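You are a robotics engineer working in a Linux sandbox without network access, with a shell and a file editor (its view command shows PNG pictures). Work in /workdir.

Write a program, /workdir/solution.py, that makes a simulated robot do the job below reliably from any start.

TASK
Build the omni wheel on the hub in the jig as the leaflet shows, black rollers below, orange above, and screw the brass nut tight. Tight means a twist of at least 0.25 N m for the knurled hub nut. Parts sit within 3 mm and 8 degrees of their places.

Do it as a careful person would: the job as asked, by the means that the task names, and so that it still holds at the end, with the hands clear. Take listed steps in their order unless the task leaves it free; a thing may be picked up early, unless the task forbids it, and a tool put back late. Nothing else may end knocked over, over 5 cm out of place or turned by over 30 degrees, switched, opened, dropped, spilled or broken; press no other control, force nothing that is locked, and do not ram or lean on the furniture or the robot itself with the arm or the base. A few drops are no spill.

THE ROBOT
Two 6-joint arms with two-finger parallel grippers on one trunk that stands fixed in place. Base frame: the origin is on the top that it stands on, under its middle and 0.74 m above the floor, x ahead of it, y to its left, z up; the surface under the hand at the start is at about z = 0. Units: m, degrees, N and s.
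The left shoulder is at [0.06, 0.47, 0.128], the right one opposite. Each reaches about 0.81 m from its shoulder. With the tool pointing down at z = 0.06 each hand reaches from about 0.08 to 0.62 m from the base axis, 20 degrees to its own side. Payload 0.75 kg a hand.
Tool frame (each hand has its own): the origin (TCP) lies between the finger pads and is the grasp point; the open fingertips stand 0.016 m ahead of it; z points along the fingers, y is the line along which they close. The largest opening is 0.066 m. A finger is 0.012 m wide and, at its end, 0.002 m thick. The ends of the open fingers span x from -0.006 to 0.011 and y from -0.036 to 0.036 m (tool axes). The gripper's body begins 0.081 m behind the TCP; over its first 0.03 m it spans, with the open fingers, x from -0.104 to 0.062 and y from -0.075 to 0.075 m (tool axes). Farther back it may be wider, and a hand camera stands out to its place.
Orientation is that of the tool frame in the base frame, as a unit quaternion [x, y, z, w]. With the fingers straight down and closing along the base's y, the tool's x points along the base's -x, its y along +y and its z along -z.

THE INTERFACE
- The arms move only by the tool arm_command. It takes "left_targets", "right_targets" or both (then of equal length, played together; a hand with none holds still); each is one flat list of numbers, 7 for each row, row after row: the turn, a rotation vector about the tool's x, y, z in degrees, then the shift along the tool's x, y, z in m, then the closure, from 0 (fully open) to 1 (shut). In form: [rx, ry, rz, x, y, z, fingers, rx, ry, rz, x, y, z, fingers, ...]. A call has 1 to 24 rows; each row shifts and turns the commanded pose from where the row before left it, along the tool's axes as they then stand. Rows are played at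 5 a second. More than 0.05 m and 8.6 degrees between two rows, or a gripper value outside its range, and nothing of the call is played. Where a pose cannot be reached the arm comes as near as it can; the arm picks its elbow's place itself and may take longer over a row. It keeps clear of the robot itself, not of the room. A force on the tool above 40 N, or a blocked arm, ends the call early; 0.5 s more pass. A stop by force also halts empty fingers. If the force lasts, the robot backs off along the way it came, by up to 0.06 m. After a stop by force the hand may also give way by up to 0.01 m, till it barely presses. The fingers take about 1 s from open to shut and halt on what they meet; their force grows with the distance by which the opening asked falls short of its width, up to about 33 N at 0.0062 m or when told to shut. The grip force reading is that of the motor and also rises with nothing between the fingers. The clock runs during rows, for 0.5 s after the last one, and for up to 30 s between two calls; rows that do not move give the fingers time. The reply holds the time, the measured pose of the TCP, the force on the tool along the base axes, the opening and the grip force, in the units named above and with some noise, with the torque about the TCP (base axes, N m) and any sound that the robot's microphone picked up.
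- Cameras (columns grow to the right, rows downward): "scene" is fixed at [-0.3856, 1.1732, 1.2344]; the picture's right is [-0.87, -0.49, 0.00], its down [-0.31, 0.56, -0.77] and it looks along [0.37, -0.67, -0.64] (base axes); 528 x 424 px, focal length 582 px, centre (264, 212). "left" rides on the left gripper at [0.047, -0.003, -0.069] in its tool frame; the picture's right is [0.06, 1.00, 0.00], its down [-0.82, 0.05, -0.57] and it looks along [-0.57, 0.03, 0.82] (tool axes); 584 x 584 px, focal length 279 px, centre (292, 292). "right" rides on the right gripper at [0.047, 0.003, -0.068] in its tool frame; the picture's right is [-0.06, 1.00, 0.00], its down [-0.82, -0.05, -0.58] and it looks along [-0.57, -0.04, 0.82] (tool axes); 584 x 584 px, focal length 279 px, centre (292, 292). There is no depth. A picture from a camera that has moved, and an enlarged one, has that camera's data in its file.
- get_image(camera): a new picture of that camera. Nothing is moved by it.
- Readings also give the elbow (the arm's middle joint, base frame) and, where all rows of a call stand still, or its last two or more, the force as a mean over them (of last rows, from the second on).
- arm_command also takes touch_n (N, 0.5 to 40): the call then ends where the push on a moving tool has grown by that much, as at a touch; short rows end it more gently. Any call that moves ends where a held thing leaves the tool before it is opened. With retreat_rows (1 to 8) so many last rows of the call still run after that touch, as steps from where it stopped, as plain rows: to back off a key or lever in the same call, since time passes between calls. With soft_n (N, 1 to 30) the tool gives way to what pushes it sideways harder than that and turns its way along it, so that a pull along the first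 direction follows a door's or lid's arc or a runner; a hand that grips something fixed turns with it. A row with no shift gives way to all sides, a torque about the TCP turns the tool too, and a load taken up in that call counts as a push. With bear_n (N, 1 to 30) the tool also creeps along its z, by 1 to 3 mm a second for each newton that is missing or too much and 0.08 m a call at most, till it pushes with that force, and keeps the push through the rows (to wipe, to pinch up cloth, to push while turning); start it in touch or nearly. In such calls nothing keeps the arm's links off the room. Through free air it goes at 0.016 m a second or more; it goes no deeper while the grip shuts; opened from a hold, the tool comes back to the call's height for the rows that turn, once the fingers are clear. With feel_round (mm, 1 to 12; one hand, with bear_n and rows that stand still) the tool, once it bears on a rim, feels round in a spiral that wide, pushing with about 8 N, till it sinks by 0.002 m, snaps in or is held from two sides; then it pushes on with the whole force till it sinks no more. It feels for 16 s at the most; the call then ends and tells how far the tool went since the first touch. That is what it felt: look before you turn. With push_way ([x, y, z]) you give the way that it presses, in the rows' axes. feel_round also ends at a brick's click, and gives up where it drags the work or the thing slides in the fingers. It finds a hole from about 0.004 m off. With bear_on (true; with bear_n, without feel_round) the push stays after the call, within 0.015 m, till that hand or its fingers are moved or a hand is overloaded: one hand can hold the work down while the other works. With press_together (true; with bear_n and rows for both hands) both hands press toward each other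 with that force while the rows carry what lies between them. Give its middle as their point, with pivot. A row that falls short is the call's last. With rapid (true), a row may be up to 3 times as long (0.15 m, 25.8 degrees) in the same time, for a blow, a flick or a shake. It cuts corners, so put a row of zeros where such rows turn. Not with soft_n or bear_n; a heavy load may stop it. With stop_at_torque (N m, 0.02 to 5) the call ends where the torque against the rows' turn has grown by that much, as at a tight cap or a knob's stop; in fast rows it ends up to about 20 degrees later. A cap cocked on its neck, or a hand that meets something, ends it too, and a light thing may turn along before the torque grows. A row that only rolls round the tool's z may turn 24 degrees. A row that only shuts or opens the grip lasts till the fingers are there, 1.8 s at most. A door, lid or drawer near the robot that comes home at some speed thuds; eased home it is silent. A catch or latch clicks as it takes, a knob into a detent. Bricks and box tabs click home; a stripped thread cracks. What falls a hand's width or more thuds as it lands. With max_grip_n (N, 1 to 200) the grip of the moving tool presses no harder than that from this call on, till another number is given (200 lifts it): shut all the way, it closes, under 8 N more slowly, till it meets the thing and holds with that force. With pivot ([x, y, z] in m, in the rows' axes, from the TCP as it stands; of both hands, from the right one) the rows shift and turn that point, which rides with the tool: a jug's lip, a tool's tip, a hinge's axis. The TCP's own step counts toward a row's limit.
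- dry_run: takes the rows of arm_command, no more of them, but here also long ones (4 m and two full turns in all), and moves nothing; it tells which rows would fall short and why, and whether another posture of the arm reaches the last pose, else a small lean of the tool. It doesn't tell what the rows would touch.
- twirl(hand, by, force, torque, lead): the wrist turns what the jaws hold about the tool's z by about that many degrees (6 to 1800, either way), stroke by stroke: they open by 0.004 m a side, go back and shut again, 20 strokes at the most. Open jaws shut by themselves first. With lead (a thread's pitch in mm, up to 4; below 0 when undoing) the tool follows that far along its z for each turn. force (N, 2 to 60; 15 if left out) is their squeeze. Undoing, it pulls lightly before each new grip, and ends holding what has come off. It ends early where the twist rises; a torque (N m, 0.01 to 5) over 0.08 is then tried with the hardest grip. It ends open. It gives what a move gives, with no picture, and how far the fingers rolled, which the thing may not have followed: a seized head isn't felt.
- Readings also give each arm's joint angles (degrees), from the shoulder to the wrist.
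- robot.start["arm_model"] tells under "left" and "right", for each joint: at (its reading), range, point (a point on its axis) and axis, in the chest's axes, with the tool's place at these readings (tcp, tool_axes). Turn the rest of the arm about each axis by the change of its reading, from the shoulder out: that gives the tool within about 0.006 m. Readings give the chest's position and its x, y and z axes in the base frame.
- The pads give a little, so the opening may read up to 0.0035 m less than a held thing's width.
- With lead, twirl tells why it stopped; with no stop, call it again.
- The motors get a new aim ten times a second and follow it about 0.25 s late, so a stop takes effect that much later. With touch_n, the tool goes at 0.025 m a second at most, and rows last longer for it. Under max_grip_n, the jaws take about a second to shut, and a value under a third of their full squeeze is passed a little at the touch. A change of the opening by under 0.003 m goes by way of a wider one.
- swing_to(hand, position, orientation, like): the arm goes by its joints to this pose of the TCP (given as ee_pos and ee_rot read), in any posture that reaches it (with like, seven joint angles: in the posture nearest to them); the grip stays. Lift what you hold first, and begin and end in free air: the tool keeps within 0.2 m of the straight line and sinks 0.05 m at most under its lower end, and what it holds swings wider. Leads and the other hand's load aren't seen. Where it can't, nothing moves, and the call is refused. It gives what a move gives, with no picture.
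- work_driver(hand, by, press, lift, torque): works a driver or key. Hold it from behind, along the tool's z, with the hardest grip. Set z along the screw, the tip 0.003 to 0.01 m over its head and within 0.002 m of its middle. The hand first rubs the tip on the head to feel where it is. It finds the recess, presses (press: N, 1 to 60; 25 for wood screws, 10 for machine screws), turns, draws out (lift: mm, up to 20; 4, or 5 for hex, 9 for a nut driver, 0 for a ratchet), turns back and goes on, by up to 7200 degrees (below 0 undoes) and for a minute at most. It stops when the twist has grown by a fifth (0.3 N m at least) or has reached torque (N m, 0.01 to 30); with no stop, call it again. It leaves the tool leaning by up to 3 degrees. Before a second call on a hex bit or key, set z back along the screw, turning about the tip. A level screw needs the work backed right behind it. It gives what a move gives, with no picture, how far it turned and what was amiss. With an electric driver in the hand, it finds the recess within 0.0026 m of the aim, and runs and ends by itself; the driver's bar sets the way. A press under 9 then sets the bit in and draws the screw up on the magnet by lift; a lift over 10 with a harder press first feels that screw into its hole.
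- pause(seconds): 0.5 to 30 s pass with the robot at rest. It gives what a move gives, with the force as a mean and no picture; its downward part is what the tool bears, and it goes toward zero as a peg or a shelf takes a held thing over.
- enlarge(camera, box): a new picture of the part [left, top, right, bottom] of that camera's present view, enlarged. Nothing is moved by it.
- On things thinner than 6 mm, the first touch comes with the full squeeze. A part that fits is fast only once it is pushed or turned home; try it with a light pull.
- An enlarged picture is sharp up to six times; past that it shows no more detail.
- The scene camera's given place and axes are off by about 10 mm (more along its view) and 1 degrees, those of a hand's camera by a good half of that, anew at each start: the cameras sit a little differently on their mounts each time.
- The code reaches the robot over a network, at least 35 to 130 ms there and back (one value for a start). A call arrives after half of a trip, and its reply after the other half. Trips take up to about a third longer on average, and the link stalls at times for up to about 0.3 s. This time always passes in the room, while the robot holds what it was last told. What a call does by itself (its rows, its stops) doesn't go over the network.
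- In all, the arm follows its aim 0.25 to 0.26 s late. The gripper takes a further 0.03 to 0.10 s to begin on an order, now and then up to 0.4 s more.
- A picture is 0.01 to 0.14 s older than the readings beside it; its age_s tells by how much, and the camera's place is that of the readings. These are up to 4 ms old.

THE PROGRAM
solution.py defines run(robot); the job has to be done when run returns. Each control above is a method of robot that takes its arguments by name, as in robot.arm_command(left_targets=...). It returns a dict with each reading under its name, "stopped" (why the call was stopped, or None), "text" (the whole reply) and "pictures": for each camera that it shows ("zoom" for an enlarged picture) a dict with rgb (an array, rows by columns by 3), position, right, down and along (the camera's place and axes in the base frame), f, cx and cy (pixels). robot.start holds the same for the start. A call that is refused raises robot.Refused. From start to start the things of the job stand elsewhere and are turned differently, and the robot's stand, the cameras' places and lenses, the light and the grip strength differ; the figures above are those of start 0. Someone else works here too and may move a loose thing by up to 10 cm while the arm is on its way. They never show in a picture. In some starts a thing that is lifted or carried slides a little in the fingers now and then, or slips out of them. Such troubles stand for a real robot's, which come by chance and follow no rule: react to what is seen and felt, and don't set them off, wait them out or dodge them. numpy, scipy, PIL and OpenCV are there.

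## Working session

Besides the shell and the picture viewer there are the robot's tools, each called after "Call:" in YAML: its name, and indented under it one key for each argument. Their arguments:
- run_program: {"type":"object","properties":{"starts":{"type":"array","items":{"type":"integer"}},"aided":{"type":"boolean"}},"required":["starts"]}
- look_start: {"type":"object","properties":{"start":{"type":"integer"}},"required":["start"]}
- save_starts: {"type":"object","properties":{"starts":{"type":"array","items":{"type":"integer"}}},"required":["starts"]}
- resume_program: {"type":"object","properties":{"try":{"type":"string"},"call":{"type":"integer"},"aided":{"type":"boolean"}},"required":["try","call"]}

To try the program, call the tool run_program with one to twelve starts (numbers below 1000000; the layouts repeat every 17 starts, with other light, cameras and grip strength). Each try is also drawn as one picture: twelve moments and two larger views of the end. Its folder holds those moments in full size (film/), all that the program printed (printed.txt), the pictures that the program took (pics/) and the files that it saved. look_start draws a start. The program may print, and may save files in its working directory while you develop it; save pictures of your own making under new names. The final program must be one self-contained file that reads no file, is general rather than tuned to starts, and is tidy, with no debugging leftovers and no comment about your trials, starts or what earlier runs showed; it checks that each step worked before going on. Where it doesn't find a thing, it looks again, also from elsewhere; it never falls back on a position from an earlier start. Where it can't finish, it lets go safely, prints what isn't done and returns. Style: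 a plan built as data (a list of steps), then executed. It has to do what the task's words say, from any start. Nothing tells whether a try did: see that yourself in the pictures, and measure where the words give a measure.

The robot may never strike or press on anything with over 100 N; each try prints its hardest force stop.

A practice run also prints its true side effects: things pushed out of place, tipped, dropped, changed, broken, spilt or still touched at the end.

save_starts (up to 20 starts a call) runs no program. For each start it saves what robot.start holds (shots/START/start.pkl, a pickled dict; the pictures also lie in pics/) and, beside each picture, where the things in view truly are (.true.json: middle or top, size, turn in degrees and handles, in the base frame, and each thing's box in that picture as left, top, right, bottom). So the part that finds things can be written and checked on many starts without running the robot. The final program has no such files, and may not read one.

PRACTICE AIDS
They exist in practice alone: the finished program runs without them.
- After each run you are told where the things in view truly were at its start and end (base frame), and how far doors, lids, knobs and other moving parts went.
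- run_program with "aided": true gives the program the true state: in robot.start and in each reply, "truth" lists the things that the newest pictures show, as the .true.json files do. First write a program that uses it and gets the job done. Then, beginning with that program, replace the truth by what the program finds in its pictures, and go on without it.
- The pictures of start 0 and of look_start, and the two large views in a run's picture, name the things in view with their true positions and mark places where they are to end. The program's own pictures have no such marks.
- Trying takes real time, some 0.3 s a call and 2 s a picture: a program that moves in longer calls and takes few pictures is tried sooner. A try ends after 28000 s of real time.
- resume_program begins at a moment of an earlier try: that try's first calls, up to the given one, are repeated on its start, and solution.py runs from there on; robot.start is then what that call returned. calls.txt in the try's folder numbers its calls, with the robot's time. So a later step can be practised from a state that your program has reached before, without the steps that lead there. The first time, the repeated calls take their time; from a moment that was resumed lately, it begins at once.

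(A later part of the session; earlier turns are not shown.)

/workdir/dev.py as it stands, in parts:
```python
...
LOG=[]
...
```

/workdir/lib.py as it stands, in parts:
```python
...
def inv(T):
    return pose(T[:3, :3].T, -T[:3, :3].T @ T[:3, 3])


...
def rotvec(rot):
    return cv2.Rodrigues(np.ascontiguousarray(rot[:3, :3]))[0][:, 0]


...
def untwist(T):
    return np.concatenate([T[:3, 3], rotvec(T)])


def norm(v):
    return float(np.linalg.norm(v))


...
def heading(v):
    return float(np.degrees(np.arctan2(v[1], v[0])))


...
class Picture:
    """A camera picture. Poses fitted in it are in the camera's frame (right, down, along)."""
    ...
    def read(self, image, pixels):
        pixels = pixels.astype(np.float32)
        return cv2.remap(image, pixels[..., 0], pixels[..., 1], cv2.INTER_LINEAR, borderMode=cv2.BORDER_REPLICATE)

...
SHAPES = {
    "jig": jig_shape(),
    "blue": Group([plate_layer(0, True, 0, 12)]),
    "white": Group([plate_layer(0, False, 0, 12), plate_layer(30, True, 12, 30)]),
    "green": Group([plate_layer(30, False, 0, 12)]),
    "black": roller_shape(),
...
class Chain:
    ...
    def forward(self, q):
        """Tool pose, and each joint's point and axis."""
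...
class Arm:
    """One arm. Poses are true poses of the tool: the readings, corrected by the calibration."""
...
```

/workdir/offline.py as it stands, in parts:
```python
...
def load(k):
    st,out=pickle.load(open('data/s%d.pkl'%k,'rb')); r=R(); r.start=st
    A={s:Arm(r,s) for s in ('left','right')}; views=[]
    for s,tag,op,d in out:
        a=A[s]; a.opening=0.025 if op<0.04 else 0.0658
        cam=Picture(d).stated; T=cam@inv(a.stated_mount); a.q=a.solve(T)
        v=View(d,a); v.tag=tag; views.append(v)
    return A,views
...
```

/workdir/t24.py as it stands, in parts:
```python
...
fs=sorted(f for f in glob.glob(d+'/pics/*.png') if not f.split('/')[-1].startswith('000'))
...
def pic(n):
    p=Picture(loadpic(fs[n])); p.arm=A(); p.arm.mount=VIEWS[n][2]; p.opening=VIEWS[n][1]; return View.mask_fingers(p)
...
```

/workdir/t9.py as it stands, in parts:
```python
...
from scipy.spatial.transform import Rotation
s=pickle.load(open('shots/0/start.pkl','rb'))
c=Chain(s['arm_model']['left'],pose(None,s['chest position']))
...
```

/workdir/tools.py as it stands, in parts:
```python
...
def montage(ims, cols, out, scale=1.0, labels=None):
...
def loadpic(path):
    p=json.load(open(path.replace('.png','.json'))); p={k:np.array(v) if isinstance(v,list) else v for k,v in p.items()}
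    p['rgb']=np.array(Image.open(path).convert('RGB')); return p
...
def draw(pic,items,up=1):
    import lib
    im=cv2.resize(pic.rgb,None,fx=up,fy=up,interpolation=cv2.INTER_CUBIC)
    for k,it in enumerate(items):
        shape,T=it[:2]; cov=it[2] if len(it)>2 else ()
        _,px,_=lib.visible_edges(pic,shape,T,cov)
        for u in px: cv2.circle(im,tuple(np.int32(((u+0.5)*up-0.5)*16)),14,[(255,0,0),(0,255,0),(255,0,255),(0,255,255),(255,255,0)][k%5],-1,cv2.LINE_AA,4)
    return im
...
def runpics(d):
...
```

```bash
cd /workdir && ls runs && cat runs/018*/printed.txt | head -150 && cat show.py t24.py
```

```text
002_start1
003_start0
004_start0
005_start0
006_start0
006_start17
007_start0
008_start0
009_start0
010_start0
010_start1
010_start2
010_start3
010_start4
010_start5
010_start6
010_start7
010_start8
011_start10
011_start11
011_start12
011_start13
011_start14
011_start15
011_start16
011_start9
012_start0
013_start0
014_start0
014_start5
015_start0
016_start0
017_start0
018_start0
survey 2s [331.9  41.5   0. ] [1, 1, 1, 6, 6, 1]
SEAT blue left cost 5 from [219.4  34.4  -0.3] lean 8/8 v0 call 2 t3
    m v1 (3.6 -0.9 94.8) 0.3deg s0.76/0.81 Fz2
    m v2 (-0.7 0.2 77.4) 0.1deg s0.78/0.71 Fz-1
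    m v3 (-0.7 0.3 77.3) 0.1deg s0.77/0.71 Fz-1
    m v4 (0.1 -0.0 57.0) 0.2deg s0.80/0.77 Fz-0
    m v5 (-0.4 -0.2 57.3) 0.1deg s0.79/0.72 Fz3
    P v6 (0.4 -0.8 44.0) 2.5deg s0.77/0.77 Fz2
    P v7 (-0.5 -0.2 21.4) 0.1deg s0.71/0.79 Fz-2
    P v8 (-0.3 0.1 1.4) 0.6deg s0.70/0.81 Fz-3
   inspect v9 blue [-0.4  0.   0.6  0.3  0.1 -0.1] 0.82 True
SEAT black left cost 2 from [396.5 220.6  11.9] lean 1/0 v10 call 28 t39
    m v11 (-1.3 1.0 32.3) 0.2deg s0.78/0.75 Fz-2
    m v12 (0.5 -0.1 17.2) 0.2deg s0.83/0.84 Fz-0
    P v13 (0.5 -0.1 8.8) 0.3deg s0.82/0.88 Fz1
    P v14 (-0.6 -0.0 1.1) 0.5deg s0.73/0.87 Fz-0
   inspect v15 black [ 0.1  0.3  0.2  0.  -0.1  0.1] 0.79 True
SEAT black left cost 3 from [278.2 255.4  13. ] lean 1/0 v16 call 45 t62
    m v17 (-0.1 -2.6 32.3) 0.6deg s0.83/0.79 Fz-1
    m v18 (0.4 0.9 18.2) 0.4deg s0.85/0.78 Fz-0
    m v19 (0.2 1.0 17.7) 0.4deg s0.86/0.77 Fz-0
    P v20 (0.2 1.0 12.5) 2.2deg s0.85/0.75 Fz3
    m v21 (-0.6 -0.5 16.0) 0.8deg s0.86/0.80 Fz-4
    P v22 (0.4 0.9 11.8) 1.7deg s0.84/0.70 Fz4
    m v23 (-1.2 -0.9 14.1) 1.1deg s0.86/0.81 Fz-3
    m v24 (-0.9 -0.9 15.3) 0.4deg s0.87/0.80 Fz-4
    m v25 (1.9 1.7 17.7) 0.6deg s0.85/0.77 Fz1
    m v26 (0.6 -0.1 16.3) 0.4deg s0.85/0.79 Fz-0
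    P v27 (0.8 0.8 11.9) 1.6deg s0.85/0.69 Fz4
    m v28 (0.6 -0.7 14.3) 0.8deg s0.86/0.82 Fz-3
    P v29 (0.7 1.1 12.3) 2.0deg s0.86/0.72 Fz5
    m v30 (-0.2 -0.6 15.0) 0.1deg s0.86/0.81 Fz-2
    P v31 (0.6 1.0 11.8) 1.8deg s0.86/0.69 Fz2
Mishap: the black part does not go into its seat
SEAT black left cost 3 from [458.4 241.5  11.2] lean 2/0 v33 call 88 t124
    m v34 (-1.4 0.3 34.3) 2.3deg s0.83/0.77 Fz4
    m v35 (0.5 0.6 17.0) 0.1deg s0.85/0.82 Fz-1
    P v36 (-0.2 -0.0 10.9) 0.2deg s0.84/0.84 Fz1
    m v37 (-1.3 -2.0 14.3) 0.3deg s0.84/0.85 Fz-5
    m v38 (0.2 -0.2 14.6) 0.2deg s0.84/0.82 Fz-1
    P v39 (-0.3 -0.7 9.8) 0.2deg s0.83/0.85 Fz1
    P v40 (1.5 1.7 -1.0) 2.2deg s0.73/0.70 Fz-1
   inspect v41 black [ 0.8  0.3  0.9 -0.   0.2 -0. ] 0.80 True
SEAT black left cost 3 from [464.2 392.8  13.7] lean 6/0 v42 call 112 t160
    m v43 (-3.3 0.8 31.9) 1.9deg s0.83/0.73 Fz4
    m v44 (-0.2 -0.1 15.3) 0.3deg s0.84/0.78 Fz-1
    P v45 (1.0 1.4 10.1) 0.9deg s0.82/0.63 Fz2
    P v46 (0.9 0.8 2.6) 0.5deg s0.77/0.72 Fz6
    m v47 (-0.7 0.5 3.2) 0.5deg s0.75/0.79 Fz-3
    m v48 (0.7 0.5 5.2) 0.6deg s0.80/0.76 Fz-1
    P v49 (1.1 0.2 0.5) 0.6deg s0.74/0.81 Fz-2
   inspect v50 black [ 0.9 -0.5  0.4 -0.  -0.   0.1] 0.83 True
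SEAT black left cost 4 from [425.7 138.   11.9] lean 1/0 v51 call 138 t198
    m v52 (-4.3 0.2 34.6) 2.0deg s0.83/0.81 Fz4
    m v53 (-0.3 -0.6 18.7) 0.2deg s0.84/0.83 Fz-2
    P v54 (0.9 -0.8 8.0) 0.7deg s0.84/0.83 Fz-2
    P v55 (1.1 -0.7 2.0) 1.0deg s0.77/0.84 Fz2
   inspect v56 black [ 1.  -0.5  0.   0.  -0.1  0.5] 0.77 True
SEAT black left cost 10 from [538.1 381.8  13.7] lean 7/8 v57 call 159 t230
    m v58 (-8.7 3.7 31.3) 2.5deg s0.87/0.74 Fz-2
    m v59 (1.2 -1.2 16.4) 0.3deg s0.88/0.77 Fz-3
    m v60 (0.2 0.2 18.4) 0.2deg s0.87/0.80 Fz-4
    P v61 (0.1 -1.6 8.3) 1.1deg s0.87/0.79 Fz1
    P v62 (0.3 -0.4 1.2) 1.6deg s0.83/0.74 Fz0
SEAT black right cost -34 from [386.3   8.   50.6] lean 7/8 v75 call 206 t306
    m v76 (0.9 -0.5 32.2) 1.5deg s0.84/0.73 Fz2
    m v77 (0.3 -0.1 17.6) 0.1deg s0.88/0.78 Fz2
    P v78 (0.8 -1.1 8.3) 0.5deg s0.85/0.80 Fz-1
    P v79 (1.1 0.5 1.8) 1.3deg s0.72/0.79 Fz5
   inspect v80 black [ 0.  -0.   1.9  0.   0.   0.5] 0.85 False
SEAT black right cost -36 from [386.7  10.3  45.4] lean 8/8 v81 call 223 t335
    m v82 (1.3 -0.5 32.7) 1.1deg s0.85/0.73 Fz5
    m v83 (-0.8 0.3 16.6) 0.2deg s0.87/0.79 Fz-4
    P v84 (-0.2 0.5 8.3) 0.6deg s0.80/0.82 Fz-3
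    P v85 (0.4 0.6 1.6) 1.0deg s0.68/0.82 Fz-2
   inspect v86 black [-1.3  0.1  1.6  0.1  0.2  0.9] 0.88 True
SEAT black left cost 14 from [280.3 254.8  12.2] lean 0/0 v87 call 240 t362
    m v88 (-1.8 -1.3 31.6) 0.3deg s0.81/0.80 Fz-2
    m v89 (-0.6 -0.0 17.6) 0.3deg s0.83/0.83 Fz0
    P v90 (0.3 0.3 5.9) 0.2deg s0.79/0.84 Fz1
    P v91 (0.8 0.4 1.4) 0.5deg s0.73/0.86 Fz2
   inspect v92 black [ 0.7 -0.4  0.9  0.   0.3  0.1] 0.82 True
SEAT white right cost 4 from [ 145.  -148.1    1.1] lean 8/8 v93 call 258 t391
    m v94 (-4.0 -1.0 78.0) 0.4deg s0.78/0.82 Fz-5
    m v95 (-1.1 0.6 64.0) 0.4deg s0.79/0.75 Fz2
    m v96 (-0.2 0.1 64.2) 0.2deg s0.78/0.83 Fz-1
    m v97 (-0.2 0.0 64.3) 0.2deg s0.78/0.83 Fz-1
    m v98 (-0.5 0.2 50.2) 0.2deg s0.81/0.70 Fz-3
    P v99 (-1.5 1.9 38.6) 0.2deg s0.81/0.74 Fz6
    m v100 (-1.2 0.4 40.3) 0.2deg s0.80/0.71 Fz-2
    m v101 (-0.8 0.2 41.3) 0.3deg s0.80/0.69 Fz-2
    P v102 (-1.7 1.9 38.8) 0.5deg s0.81/0.73 Fz5
    m v103 (-1.8 0.1 40.0) 0.4deg s0.79/0.77 Fz-7
    m v104 (0.6 0.9 42.5) 0.1deg s0.80/0.71 Fz-0
    m v105 (-0.9 0.2 41.0) 0.3deg s0.80/0.79 Fz-4
    P v106 (-2.4 1.2 34.4) 0.4deg s0.81/0.66 Fz-0
    P v107 (-2.1 0.8 16.3) 0.3deg s0.80/0.80 Fz-4
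    P v108 (-2.3 1.0 0.7) 0.2deg s0.72/0.86 Fz-6
   inspect v109 white [-0.1 -0.2  1.3 -0.1 -0.2  0. ] 0.84 True
SEAT orange right cost 11 from [ 375.4 -127.5   13.4] lean 17/16 v110 call 298 t464
    m v111 (-0.5 1.7 30.9) 1.2deg s0.81/0.81 Fz4
    m v112 (1.6 -0.4 19.1) 0.6deg s0.80/0.77 Fz4
    m v113 (0.1 0.1 17.1) 0.3deg s0.81/0.79 Fz-5
    P v114 (-0.6 1.2 11.1) 1.3deg s0.81/0.80 Fz-4
    m v115 (-1.0 -0.6 15.6) 1.0deg s0.81/0.78 Fz-1
    m v116 (-0.4 1.4 16.9) 0.3deg s0.80/0.78 Fz-2
    m v117 (0.0 1.9 17.1) 0.3deg s0.81/0.79 Fz3
    m v118 (-0.7 1.0 13.1) 0.2deg s0.79/0.80 Fz3
    P v119 (1.0 0.4 9.1) 0.7deg s0.79/0.81 Fz-2
    P v120 (0.5 0.8 5.3) 0.9deg s0.74/0.84 Fz-0
    m v121 (0.7 0.6 13.7) 0.4deg s0.82/0.78 Fz1
    m v122 (0.5 1.6 9.6) 0.4deg s0.79/0.80 Fz3
    m v123 (0.6 -0.3 9.6) 0.4deg s0.79/0.82 Fz2
    P v124 (0.2 0.0 1.3) 1.2deg s0.64/0.86 Fz-2
   inspect v125 orange [-0.9  0.1  1.5  0.1  0.7  0.3] 0.84 True
SEAT orange right cost 3 from [ 444.9 -352.2   13.3] lean 2/0 v126 call 340 t538
    m v127 (2.0 0.9 31.0) 0.9deg s0.76/0.78 Fz3
    m v128 (0.5 0.3 16.1) 0.1deg s0.82/0.80 Fz2
    P v129 (1.9 -0.5 12.6) 0.4deg s0.82/0.81 Fz5
    m v130 (0.1 0.5 17.7) 0.2deg s0.81/0.81 Fz-2
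    P v131 (1.5 -0.6 9.8) 0.3deg s0.79/0.83 Fz-2
    P v132 (1.8 -0.6 0.3) 0.8deg s0.73/0.81 Fz5
   inspect v133 orange [-0.2 -0.4  0.9  0.1  0.4 -0.4] 0.85 True
SEAT orange right cost 5 from [ 199.5 -297.9   13. ] lean 23/0 v134 call 363 t586
Mishap: there is no clear way for the right arm
SEAT orange right cost 7 from [460.8 -48.3  13.8] lean 0/0 v135 call 366 t595
    m v136 (4.2 -1.3 31.9) 1.3deg s0.80/0.83 Fz2
    m v137 (0.8 0.8 15.8) 0.3deg s0.83/0.83 Fz1
    m v138 (0.6 0.4 15.9) 0.3deg s0.83/0.83 Fz-1
    P v139 (0.6 -0.0 8.0) 0.7deg s0.76/0.86 Fz0
    P v140 (0.9 -1.0 0.7) 0.5deg s0.64/0.84 Fz3
   inspect v141 orange [-1.4  0.6  1.2  0.   0.6 -0.2] 0.89 True
SEAT orange right cost 7 from [ 227.3 -426.    12.3] lean 6/0 v142 call 386 t645
    m v143 (0.6 -1.3 29.2) 1.2deg s0.81/0.88 Fz-6
    m v144 (0.8 -0.6 16.3) 0.5deg s0.84/0.86 Fz-1
    m v145 (0.1 -0.7 17.4) 0.3deg s0.82/0.86 Fz1
    P v146 (0.3 -0.3 8.1) 0.2deg s0.78/0.89 Fz-2
    P v147 (-0.6 -0.1 1.1) 0.0deg s0.67/0.88 Fz-4
   inspect v148 orange [-1.3 -0.3  1.3 -0.   0.8 -0. ] 0.82 True
SEAT orange right cost 24 from [ 199.5 -297.9   13. ] lean 7/16 v149 call 405 t695
    m v150 (1.4 -2.3 27.9) 1.9deg s0.86/0.82 Fz-2
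    m v151 (1.2 -0.7 15.4) 0.2deg s0.88/0.82 Fz-3
    m v152 (-0.0 -0.2 16.0) 0.2deg s0.89/0.82 Fz2
    P v153 (0.3 0.2 9.2) 0.3deg s0.83/0.85 Fz3
    P v154 (0.9 -0.1 0.8) 0.5deg s0.65/0.88 Fz5
   inspect v155 orange [-0.7  0.2  1.2  0.1  0.3  0.4] 0.85 True
RELAY orange right cost 40 from [ 101.4 -344.1   13.3] lean 30/24 v156 call 424 t752
Mishap: there is no clear way for the right arm
RELAY orange right cost 41 from [ 103.1 -344.1   13.2] lean 30/24 v163 call 449 t831
Mishap: there is no clear way for the right arm
from tools import *
from lib import *
import sys,glob
def show(run,nos,cols=4,size=480,fits=True,out='tmp/m1.png'):
    d=glob.glob('runs/%s*'%run)[0]; LOG,VIEWS=pickle.load(open(d+'/log.pkl','rb'))
    fs=sorted(f for f in glob.glob(d+'/pics/*.png') if not f.split('/')[-1].startswith('000'))
    fs=fs[len(fs)-len(VIEWS):]; ims=[]
    for n in nos:
        p=Picture(loadpic(fs[n])); items=[(SHAPES[l[1]],l[3],[(SHAPES[c],t) for c,t in l[6]]) for l in LOG if l[0]==n] if fits else []
        im=draw(p,items,1); ims.append(cv2.resize(im,(size,size),interpolation=cv2.INTER_AREA if im.shape[0]>size else cv2.INTER_CUBIC))
    montage(ims,cols,out,1.0,labels=list(nos))
if __name__=='__main__':
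    a=sys.argv; nos=[]
    for x in a[2].split(','):
        nos+=list(range(int(x.split('-')[0]),int(x.split('-')[-1])+1))
    show(a[1],nos,int(a[3]) if len(a)>3 else 4,int(a[4]) if len(a)>4 else 480,len(a)<=5)
from show import *
import lib
d=glob.glob('runs/018*')[0]; LOG,VIEWS=pickle.load(open(d+'/log.pkl','rb'))
fs=sorted(f for f in glob.glob(d+'/pics/*.png') if not f.split('/')[-1].startswith('000'))
class A: pass
def pic(n):
    p=Picture(loadpic(fs[n])); p.arm=A(); p.arm.mount=VIEWS[n][2]; p.opening=VIEWS[n][1]; return View.mask_fingers(p)
if __name__=='__main__':
  fine=Group([Prism(star(0,[(34,11),(48,19)],True),0,12*MM,hexagon(13.3*MM),step=1*MM)])
  ims=[]
  for n in (19,12,58,80):
    p=pic(n); l=[l for l in LOG if l[0]==n and l[1]=='blue'][-1]; cov=[(SHAPES[c],t) for c,t in l[6]]
    f=refine(p,fine,l[3],spread(5,5,5,3,3,3),1.0*MM,cov)
    print(n,p.rgb.shape,p.f,'%.2f %.2f'%(l[4],f.score),'vs prior',untwist(inv(l[2])@l[3])*(1e3,1e3,1e3,57,57,57),untwist(inv(l[2])@f.T)*(1e3,1e3,1e3,57,57,57))
    ims.append(draw(p,[(fine,f.T,cov)],1)[:760,:])
  montage(ims[:2],2,'tmp/m1.png',1.1)
```

```bash
cd /workdir && for d in runs/010* runs/011*; do stat -c '%y %n' $d/printed.txt; done | sort | cut -c12-19,36-; ls runs/018*/ ; head -20 runs/018*/calls.txt | cut -c1-200; cat tools.py
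```

```text
16:56:51 runs/010_start5/printed.txt
16:56:51 runs/010_start2/printed.txt
16:56:51 runs/010_start3/printed.txt
16:56:54 runs/010_start0/printed.txt
16:57:07 runs/010_start1/printed.txt
16:57:08 runs/010_start8/printed.txt
16:57:09 runs/010_start7/printed.txt
16:57:14 runs/010_start6/printed.txt
16:57:25 runs/010_start4/printed.txt
16:59:21 runs/011_start12/printed.txt
16:59:22 runs/011_start14/printed.txt
16:59:22 runs/011_start9/printed.txt
16:59:23 runs/011_start15/printed.txt
16:59:35 runs/011_start11/printed.txt
16:59:36 runs/011_start10/printed.txt
16:59:37 runs/011_start13/printed.txt
16:59:38 runs/011_start16/printed.txt
calls.txt
film
film.png
log.pkl
moves.pkl
pics
printed.txt
solution.py
1 2.0 s swing_to
2 4.0 s swing_to
3 8.0 s swing_to
4 9.3 s swing_to
5 11.0 s arm_command
6 11.1 s get_image
7 14.4 s arm_command
8 15.7 s arm_command
9 17.8 s arm_command
10 19.3 s swing_to
11 21.1 s swing_to
12 21.3 s get_image
13 23.3 s arm_command
14 23.6 s get_image
15 24.1 s get_image
16 26.1 s arm_command
17 26.3 s get_image
18 27.9 s arm_command
19 28.1 s get_image
20 29.9 s arm_command
import numpy as np, cv2, json, pickle
from PIL import Image, ImageDraw
def montage(ims, cols, out, scale=1.0, labels=None):
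    ims=[np.array(Image.open(i).convert('RGB')) if isinstance(i,str) else i for i in ims]
    ims=[cv2.resize(i,None,fx=scale,fy=scale,interpolation=cv2.INTER_AREA if scale<1 else cv2.INTER_CUBIC) for i in ims]
    h=max(i.shape[0] for i in ims); w=max(i.shape[1] for i in ims)
    rows=(len(ims)+cols-1)//cols
    M=np.zeros((rows*h,cols*w,3),np.uint8)
    for k,i in enumerate(ims):
        if i.ndim==2: i=np.stack([i]*3,-1)
        i=np.ascontiguousarray(i)
        if labels: cv2.putText(i,str(labels[k]),(4,16),cv2.FONT_HERSHEY_SIMPLEX,0.55,(255,255,0),1,cv2.LINE_AA)
        M[k//cols*h:k//cols*h+i.shape[0],k%cols*w:k%cols*w+i.shape[1]]=i
    Image.fromarray(M).save(out)
def loadpic(path):
    p=json.load(open(path.replace('.png','.json'))); p={k:np.array(v) if isinstance(v,list) else v for k,v in p.items()}
    p['rgb']=np.array(Image.open(path).convert('RGB')); return p
def camR(p): return np.array([p['right'],p['down'],p['along']]).T
def draw(pic,items,up=1):
    import lib
    im=cv2.resize(pic.rgb,None,fx=up,fy=up,interpolation=cv2.INTER_CUBIC)
    for k,it in enumerate(items):
        shape,T=it[:2]; cov=it[2] if len(it)>2 else ()
        _,px,_=lib.visible_edges(pic,shape,T,cov)
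        for u in px: cv2.circle(im,tuple(np.int32(((u+0.5)*up-0.5)*16)),14,[(255,0,0),(0,255,0),(255,0,255),(0,255,255),(255,255,0)][k%5],-1,cv2.LINE_AA,4)
    return im
np.set_printoptions(precision=2,suppress=True,linewidth=200)
def runpics(d):
    "pictures of an exploration run with the readings at that time"
    import glob
    log=pickle.load(open(d+'/log.pkl','rb')); fs=sorted(f for f in glob.glob(d+'/pics/*.png') if not f.split('/')[-1].startswith('000'))
    out=[];last=None;k=0
    for n,a,r,p in log:
        if 'left_ee_pos' in r: last=r
        for c in p: out.append((fs[k],last,n,a)); k+=1
    return out
def acquire(pic,sh,T0,reach=0.03,scales=(0.92,0.96,1,1.04,1.08),sig=(20,20,20,5,5,5)):
    from lib import slide,refine,spread
    best=None
    for s in scales:
        T=T0.copy(); T[:3,3]*=s
        f=slide(pic,sh,T,reach); f=refine(pic,sh,f.T,spread(*sig),0.004)
        if best is None or f.score>best.score: best=f
    return refine(pic,sh,best.T,spread(*sig),0.002)
def plot(series,w=1500,h=260,grid=None):
    im=np.full((h,w,3),255,np.uint8); lo=min(np.min(s) for s in series); hi=max(np.max(s) for s in series); n=max(len(s) for s in series)
    Y=lambda v:(h-10-(v-lo)/(hi-lo+1e-9)*(h-20))
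    if grid:
        for g in np.arange(np.ceil(lo/grid),hi/grid): cv2.line(im,(0,int(Y(g*grid))),(w,int(Y(g*grid))),(215,215,215)); cv2.putText(im,'%.2f'%(g*grid),(0,int(Y(g*grid))),0,0.4,(0,0,0))
    for s,c in zip(series,[(0,0,255),(255,0,0),(0,150,0),(200,0,200)]):
        P=np.int32(np.column_stack([40+np.arange(len(s))*(w-50)/n,Y(np.array(s))])); cv2.polylines(im,[P],False,c,1,cv2.LINE_AA)
        for p in P: cv2.circle(im,tuple(p),2,c,-1)
    return im
```

```bash
cd /workdir && export OMP_NUM_THREADS=1 OPENBLAS_NUM_THREADS=1 && cat > t25.py <<'E'
from t24 import *
ims=[]
for n in (98,107,108,109):
    p=pic(n); items=[(SHAPES[l[1]],l[3],[(SHAPES[c],t) for c,t in l[6]]) for l in LOG if l[0]==n and l[1] in ('white','jig')]
    cam=VIEWS[n][3]
    for l in LOG:
        if l[0]==n and l[1] in ('white','jig'): print(n,l[1],'%.2f'%l[4],l[5],(cam@l[3])[:3,3]*1000,np.round(rotvec((cam@l[3]))*57.3,1),'prior',(cam@l[2])[:3,3]*1000)
    ims.append(draw(p,items,2)[:900,100:1068])
montage(ims,2,'tmp/m1.png',1.0)
E
python t25.py
```

```text
98 white 0.81 323 [336.03  40.36  97.58] [   0.     0.5 -149.9] prior [336.02  40.35  97.57]
98 jig 0.70 161 [334.3   41.13   0.08] [ 0.2 -0.  90.3] prior [331.94  41.53  -0.  ]
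107 white 0.80 323 [334.98  40.3   63.89] [  -0.1    0.3 -149.5] prior [334.95  40.26  63.84]
107 jig 0.80 125 [334.9   40.45   0.34] [ 0.2  0.  90.3] prior [331.94  41.53  -0.  ]
108 white 0.72 323 [335.15  40.21  48.33] [  -0.1    0.3 -149.8] prior [335.17  40.22  48.38]
108 jig 0.86 121 [335.12  40.34   0.15] [ 0.3 -0.1 90.2] prior [331.94  41.53  -0.  ]
109 white 0.84 479 [334.6   41.42  47.58] [  -0.3    0.5 -149.7] prior [331.94  41.53  46.6 ]
109 jig 0.79 162 [334.63  41.47  -0.32] [ 0.3 -0.3 90.3] prior [331.94  41.53  -0.  ]
```

```bash
cd /workdir && export OMP_NUM_THREADS=1 OPENBLAS_NUM_THREADS=1 && cat > t26.py <<'E'
from t24 import *
MOVES=pickle.load(open(d+'/moves.pkl','rb'))
for n in list(range(2,16))+list(range(76,81))+list(range(95,116)):
    side,op,mount,cam=VIEWS[n]
    tool=cam@inv(mount)
    ds=[(norm(m[3][:3,3]-tool[:3,3]),k) for k,m in enumerate(MOVES) if m[0]==side]
    k=min(ds)[1]; m=MOVES[k]
    print(n,side,k,(tool[:3,3]-m[3][:3,3])*1000,'target miss',(m[3][:3,3]-m[2][:3,3])*1000, pic(n).f)
E
python t26.py
```

```text
2 left 2 [ 0.1   0.36 -0.15] target miss [-0.54  0.15 -1.14] 279.1
3 left 2 [ 0.11  0.25 -0.04] target miss [-0.54  0.15 -1.14] 279.1
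4 left 3 [-0.05  0.05 -0.27] target miss [ 0.36 -0.04 -2.94] 279.1
5 left 4 [ 0.17 -0.09  0.08] target miss [-0.49 -0.34 -2.72] 279.1
6 left 5 [-0.16  0.42 -0.54] target miss [ 0.34 -0.37 -1.22] 279.1
7 left 6 [-0.    0.23  0.05] target miss [-0.11  0.1  -1.95] 279.1
8 left 7 [-0.08  0.12  0.05] target miss [0.01 0.63 1.4 ] 279.1
9 left 8 [ 0.03  0.16 -0.04] target miss [-0.08  0.51  1.63] 279.1
10 left 10 [0.89 0.83 3.84] target miss [ 0.01 -0.66 -1.01] 279.1
11 left 11 [-1.83  1.49 14.5 ] target miss [ 0.56 -0.14  0.74] 615.0
12 left 11 [-0.08  0.33  0.16] target miss [ 0.56 -0.14  0.74] 615.0
13 left 12 [-0.24  0.18  0.04] target miss [ 0.76 -0.63  0.59] 615.0
14 left 13 [0.25 0.17 0.11] target miss [ 0.06 -0.23  0.73] 615.0
15 left 14 [-0.16 -0.01  0.26] target miss [-0.28  0.91 -1.87] 881.0
76 right 72 [  1.41  -0.27 -11.63] target miss [-1.37 -1.1   0.3 ] 543.3
77 right 67 [-0.32 -0.69 -0.15] target miss [0.24 0.04 0.76] 543.3
78 right 68 [-0.81 -1.17  0.33] target miss [1.26 0.29 0.21] 543.3
79 right 69 [-0.59 -1.04 -0.36] target miss [ 1.    1.36 -0.03] 543.3
80 right 70 [-0.46 -1.32  0.56] target miss [ 1.08 -0.28  0.57] 970.1
95 right 86 [ 1.58 -0.62  0.7 ] target miss [-0.39  0.07 -2.75] 279.1
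96 right 86 [ 1.91 -1.18  0.5 ] target miss [-0.39  0.07 -2.75] 279.1
97 right 86 [ 1.91 -1.17  0.5 ] target miss [-0.39  0.07 -2.75] 279.1
98 right 87 [ 2.13 -0.89  0.68] target miss [-0.23  0.24  2.13] 279.1
99 right 92 [ 1.89  0.19 -0.8 ] target miss [-1.56 -0.12 -2.59] 279.1
100 right 90 [ 1.19 -0.73 -0.28] target miss [-0.46  0.1  -1.37] 279.1
101 right 93 [ 0.75 -1.41 -0.68] target miss [ 0.27  0.98 -0.18] 279.1
102 right 92 [ 2.    0.2  -0.83] target miss [-1.56 -0.12 -2.59] 279.1
103 right 90 [ 1.12 -1.54 -1.02] target miss [-0.46  0.1  -1.37] 279.1
104 right 93 [ 1.74 -1.2   0.49] target miss [ 0.27  0.98 -0.18] 279.1
105 right 93 [ 0.62 -1.67 -0.78] target miss [ 0.27  0.98 -0.18] 279.1
106 right 95 [ 2.13 -1.16  0.28] target miss [-1.79  0.8  -1.17] 279.1
107 right 96 [ 1.99 -0.94  0.57] target miss [-1.22  0.2  -1.4 ] 279.1
108 right 97 [ 2.11 -1.08  0.73] target miss [-1.35  0.51  0.86] 279.1
109 right 98 [ 1.9  -1.55  0.36] target miss [-0.28  0.76  0.96] 279.1
110 right 100 [-9.88 -6.98  1.33] target miss [-0.39 -1.26  0.51] 279.1
111 right 101 [-2.71  1.12 11.87] target miss [1.44 0.07 2.03] 543.3
112 right 101 [-0.67 -0.61  0.31] target miss [1.44 0.07 2.03] 543.3
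113 right 102 [-0.57 -0.69  0.07] target miss [ 0.26  0.32 -0.28] 543.3
114 right 103 [-0.46 -0.97 -0.15] target miss [0.09 1.32 3.04] 543.3
115 right 104 [-0.69  0.71  0.23] target miss [-0.01 -0.26  0.5 ] 543.3
```

```bash
cd /workdir && export OMP_NUM_THREADS=1 OPENBLAS_NUM_THREADS=1 && cat > t27.py <<'E'
from t24 import *
MOVES=pickle.load(open(d+'/moves.pkl','rb'))
st=pickle.load(open('shots/0/start.pkl','rb'))
class R: start=st
arms={s:Arm(R,s) for s in('left','right')}
print(json.load(open(fs[108].replace('.png','.json'))))
for s in arms: print(s,untwist(arms[s].stated_mount)*(1e3,1e3,1e3,57.3,57.3,57.3))
for n,k in [(2,2),(4,3),(7,6),(8,7),(9,8),(12,11),(13,12),(77,67),(78,68),(79,69),(80,70),(96,86),(98,87),(107,96),(108,97),(109,98),(112,101),(113,102)]:
    side=VIEWS[n][0]; a=arms[side]; read=a.chain.forward(MOVES[k][4])[0]; p=Picture(loadpic(fs[n]))
    exp=read@a.stated_mount
    print(n,side,'base',(p.stated[:3,3]-exp[:3,3])*1000,rotvec(p.stated[:3,:3]@exp[:3,:3].T)*57.3,'tool',untwist(inv(read)@p.stated@inv(a.stated_mount))*(1e3,1e3,1e3,57.3,57.3,57.3),'head %.0f'%heading(-read[:3,0]))
E
python t27.py
```

```text
{'position': [0.3212, 0.0367, 0.1526], 'right': [0.5002, -0.8643, 0.0534], 'down': [-0.7918, -0.4315, 0.4322], 'along': [-0.3506, -0.2585, -0.9002], 'f': 279.1, 'cx': 292.0, 'cy': 292.0, 'age_s': 0.023}
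left [ 47.64  -2.81 -69.27 -28.12 -26.35  83.61]
right [ 46.14   1.85 -68.46 -26.88 -28.55  90.27]
2 left base [-0.07  0.33 -0.24] [ 0.08 -0.12 -0.1 ] tool [-0.13  0.36  0.13 -0.09 -0.12  0.09] head 2
4 left base [-0.08  0.07 -0.28] [-0.01 -0.02  0.01] tool [ 0.02  0.06  0.27  0.01 -0.02 -0.01] head 2
7 left base [-0.19  0.31 -0.03] [-0.02 -0.13 -0.08] tool [ 0.01  0.24 -0.05  0.01 -0.13  0.08] head 2
8 left base [-0.29  0.27 -0.04] [-0.07 -0.15 -0.07] tool [ 0.09  0.13 -0.03  0.06 -0.15  0.08] head 2
9 left base [-0.1   0.28 -0.09] [-0.06 -0.09 -0.06] tool [-0.04  0.17  0.03  0.05 -0.09  0.06] head 2
12 left base [-0.19  0.36  0.08] [-0.02 -0.1  -0.  ] tool [ 0.07  0.34 -0.16  0.03 -0.1   0.  ] head 2
13 left base [-0.33  0.2  -0.02] [ 0.01 -0.07 -0.04] tool [ 0.23  0.19 -0.05 -0.01 -0.07  0.04] head 2
77 right base [-0.36 -0.94 -0.37] [ 0.21 -0.04  0.03] tool [ 0.79  0.02  0.08 -0.06 -0.21 -0.01] head 65
78 right base [-0.76 -1.29  0.27] [ 0.07 -0.01  0.08] tool [ 1.36  0.21 -0.52 -0.02 -0.07 -0.08] head 65
79 right base [-0.62 -1.14 -0.44] [ 0.06 -0.08  0.08] tool [ 1.23  0.12  0.19  0.04 -0.09 -0.08] head 65
80 right base [-0.49 -1.41  0.49] [ 0.08 -0.04 -0.01] tool [ 1.32 -0.21 -0.72  0.   -0.08  0.02] head 65
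96 right base [ 1.94 -1.31  0.5 ] [0.11 0.04 0.04] tool [ 1.01  2.05 -0.18  0.12  0.03 -0.02] head -147
98 right base [ 2.14 -1.05  0.69] [0.13 0.03 0.03] tool [ 1.37  1.94 -0.31  0.13  0.05 -0.01] head -147
107 right base [ 1.89 -1.03  0.64] [ 0.08 -0.07 -0.01] tool [ 1.19  1.9  -0.27  0.02  0.1   0.02] head -146
108 right base [ 1.88 -1.08  0.83] [ 0.05 -0.15  0.09] tool [ 1.26  2.08 -0.42 -0.02  0.16 -0.08] head -146
109 right base [ 1.91 -1.42  0.33] [-0.08  0.02  0.06] tool [ 0.77  2.36 -0.1  -0.05 -0.06 -0.07] head -146
112 right base [-0.62 -0.67  0.31] [ 0.08  0.06 -0.01] tool [ 0.74 -0.17 -0.56 -0.09  0.    0.05] head 34
113 right base [-0.57 -0.94 -0.1 ] [ 0.2  -0.06  0.09] tool [ 0.78 -0.26 -0.31 -0.15 -0.16 -0.04] head 34
```

```bash
cd /workdir && export OMP_NUM_THREADS=1 OPENBLAS_NUM_THREADS=1 && cat > t28.py <<'E'
from tools import *
from lib import *
import glob
log=pickle.load(open('runs/010_start0/log.pkl','rb'))
seen=set()
for n,a,r,p in log:
    if n not in seen: seen.add(n); print(n,list(r.keys()),p if not isinstance(p,dict) else list(p))
for k in range(0,17):
    d=glob.glob('runs/01[01]_start%d'%k)[0]
    out=[]
    for side in('left','right'):
        A=[];B=[]
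        for f,r,n,a in runpics(d):
            if a.get('camera')!=side or n!='get_image': continue
            p=json.load(open(f.replace('.png','.json'))); R=Rotation.from_quat(r[side+'_ee_rot']).as_matrix()
            A.append(np.hstack([np.eye(3),R])); B.append(np.array(p['position'])-r[side+'_ee_pos'])
        A=np.vstack(A);B=np.concatenate(B); x=np.linalg.lstsq(A,B,rcond=None)[0]
        out.append('%s b %s m %s rms %.2f'%(side,x[:3]*1000,x[3:]*1000,np.std(A@x-B)*1000))
    print(k,*out)
E
python t28.py; cat offline.py t22.py | head -90
```

```text
from tools import *
from lib import *
import lib,time,glob,os
class R: pass
def truth(k):
    out=[]
    for f in glob.glob('shots/%d/pics/*.true.json'%k):
        for t in json.load(open(f))['things']:
            if not any(o['name']==t['name'] and o['centre']==t['centre'] for o in out): out.append(t)
    return out
def load(k):
    st,out=pickle.load(open('data/s%d.pkl'%k,'rb')); r=R(); r.start=st
    A={s:Arm(r,s) for s in ('left','right')}; views=[]
    for s,tag,op,d in out:
        a=A[s]; a.opening=0.025 if op<0.04 else 0.0658
        cam=Picture(d).stated; T=cam@inv(a.stated_mount); a.q=a.solve(T)
        v=View(d,a); v.tag=tag; views.append(v)
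    return A,views
def calib(k,say=print):
    A,views=load(k); S=[]; t=time.time()
    for s,a in A.items():
        F=[(v,'fingers',fit_fingers(v,v.opening)) for v in views if v.arm is a and v.tag=='zoom']
        a.mount=inv(max(F,key=lambda f:f[2].score)[2].T); S+=[f for f in F if f[2].score>0.85]
        say(k,s,'fingers',[round(f[2].score,2) for f in F])
    W=[v.mask_fingers() for v in views if v.tag!='zoom']
    for i,v in enumerate(W):
        for kind in PLATES:
            f=detect(v,kind,True); S+=[(v,kind,f)] if f else []
    say('plates',time.time()-t)
    calibrate(list(A.values()),S,np.eye(4))
    say('calib',time.time()-t)
    for i,v in enumerate(W):
        f=detect(v,"jig"); S+=[(v,"jig",f)] if f else []
    t1=time.time()-t
    J=[s for s in S if s[1]=='jig']; best=max(J,key=lambda s:s[2].score); H=upright(best[0].camera@best[2].T)
    for v,_,f in J:
        if (v.camera@f.T)[:3,0]@H[:3,0]<0:
            f.T=f.T@spin(EZ,180); D=np.diag([-1,-1,1,-1,-1,1]); f.info=D@f.info@D
    H=calibrate(list(A.values()),S,H)
    say('time',t1,time.time()-t-t1)
    return A,W,S,H
if __name__=='__main__':
    import sys
    for k in map(int,sys.argv[1:]):
        A,W,S,H=calib(k)
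        print('hub',H[:3,3]*1000,heading(H[:3,0]))
        for a in A.values(): print(np.degrees(a.offsets),(a.mount-a.stated_mount)[:3,3]*1000)
        for v,kind,f in S:
            if kind!='fingers':
                T=v.camera@f.T; print(v.arm.side,kind,'%.2f'%f.score,T[:3,3]*1000,'yaw %.2f tilt %.2f'%(heading(T[:3,0]),np.degrees(np.arccos(T[2,2]))))
from offline import *
import sys
NAME={'slotted plate':'blue','middle plate':'white','cover plate':'green','knurled hub nut':'nut','hex hub':'jig'}
def mapim(w):
    im=np.zeros(TABLE.shape[:2]+(3,),np.uint8); im[w.ground]=(90,110,120); im[w.board]=(200,150,60); im[w.barred]=im[w.barred]//2+np.uint8((100,0,0))
    for p in w.fixed[np.argsort(w.fixed[:,2])]: im[cell_of(p)]=(255,255-min(255,p[2]*900),255)
    for t in w.loose+w.built:
        for p in apply(t.T,SKINS[t.kind]): im[cell_of(p)]={'blue':(0,0,255),'white':(255,255,255),'green':(0,255,0),'black':(0,0,0),'orange':(255,100,0),'nut':(255,255,0),'jig':(150,150,150)}[t.kind]
    return np.ascontiguousarray(im[::-1,::-1])
if __name__=='__main__':
  for k in map(int,sys.argv[1:]):
    A,W,S,H=pickle.load(open('tmp/cal%d.pkl'%k,'rb')); t=time.time()
    w=World(H,W,list(A.values())); t=time.time()-t
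    pickle.dump((A,w),open('tmp/world%d.pkl'%k,'wb'))
    tr=truth(k); line=[]
    for th in w.loose:
        c=apply(th.T,(0,0,{'blue':.006,'green':.006,'white':.015,'nut':.007}.get(th.kind,0)))
        d=min((c-np.array(o['centre']) for o in tr if NAME.get(o['name'],'r')==(th.kind if th.kind not in ROLLERS else 'r')),key=norm,default=np.ones(3)*9)
        if norm(d)>0.014 or abs(d[2])>0.004 or th.score<0.7: line.append('%s %.2f @%.2f %s err %s'%(th.kind,th.score,th.seen_from,th.place[:2],np.round(d*1000)))
    print(k,'%.0fs'%t,len(w.fixed),[len(w.of_kind(x)) for x in LOOSE_KINDS],'; '.join(line))Traceback (most recent call last):
  File "/workdir/t28.py", line 4, in <module>
    log=pickle.load(open('runs/010_start0/log.pkl','rb'))
                    ~~~~^^^^^^^^^^^^^^^^^^^^^^^^^^^^^^^^
FileNotFoundError: [Errno 2] No such file or directory: 'runs/010_start0/log.pkl'
```

```bash
cd /workdir && export OMP_NUM_THREADS=1 OPENBLAS_NUM_THREADS=1 && ls runs/*/log.pkl; cat > t28.py <<'E'
from tools import *
from lib import *
import glob
for d in sorted(glob.glob('runs/00*')+glob.glob('runs/01[2-5]*')):
  try: log=pickle.load(open(d+'/log.pkl','rb')); rp=runpics(d)
  except Exception as e: continue
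  seen=set()
  for n,a,r,p in log:
    if n not in seen and n in('get_image','enlarge'): seen.add(n); print(n,list(r.keys())[:5])
  out=[]
  for side in('left','right'):
        A=[];B=[]
        for f,r,n,a in rp:
            if a.get('camera')!=side or n!='get_image' or r is None: continue
            p=json.load(open(f.replace('.png','.json'))); R=Rotation.from_quat(r[side+'_ee_rot']).as_matrix()
            A.append(np.hstack([np.eye(3),R])); B.append(np.array(p['position'])-r[side+'_ee_pos'])
        if len(A)<5: continue
        A=np.vstack(A);B=np.concatenate(B); x=np.linalg.lstsq(A,B,rcond=None)[0]
        out.append('%s n%d b %s m %s rms %.2f'%(side,len(A)//3,x[:3]*1000,x[3:]*1000,np.std(A@x-B)*1000))
  print(d,*out)
E
python t28.py
```

```text
runs/005_start0/log.pkl
runs/006_start0/log.pkl
runs/006_start17/log.pkl
runs/007_start0/log.pkl
runs/017_start0/log.pkl
runs/018_start0/log.pkl
enlarge ['stopped', '1.97 times; it has an f, cx and cy of its own', 'truth']
runs/005_start0
enlarge ['stopped', '1.95 times; it has an f, cx and cy of its own']
get_image ['stopped', 'taken']
runs/006_start0 left n5 b [-25.96  11.51  81.45] m [35.31 23.48 12.07] rms 0.02
enlarge ['stopped', '1.95 times; it has an f, cx and cy of its own']
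get_image ['stopped', 'taken']
runs/006_start17 left n5 b [ 169.53 -148.28  110.9 ] m [ 192.86 -171.58   45.11] rms 0.05
get_image ['stopped', 'taken']
enlarge ['stopped', '2.77 times; it has an f, cx and cy of its own']
runs/007_start0 left n9 b [-0.49  0.15  0.14] m [ 47.11  -2.89 -69.05] rms 0.20
```

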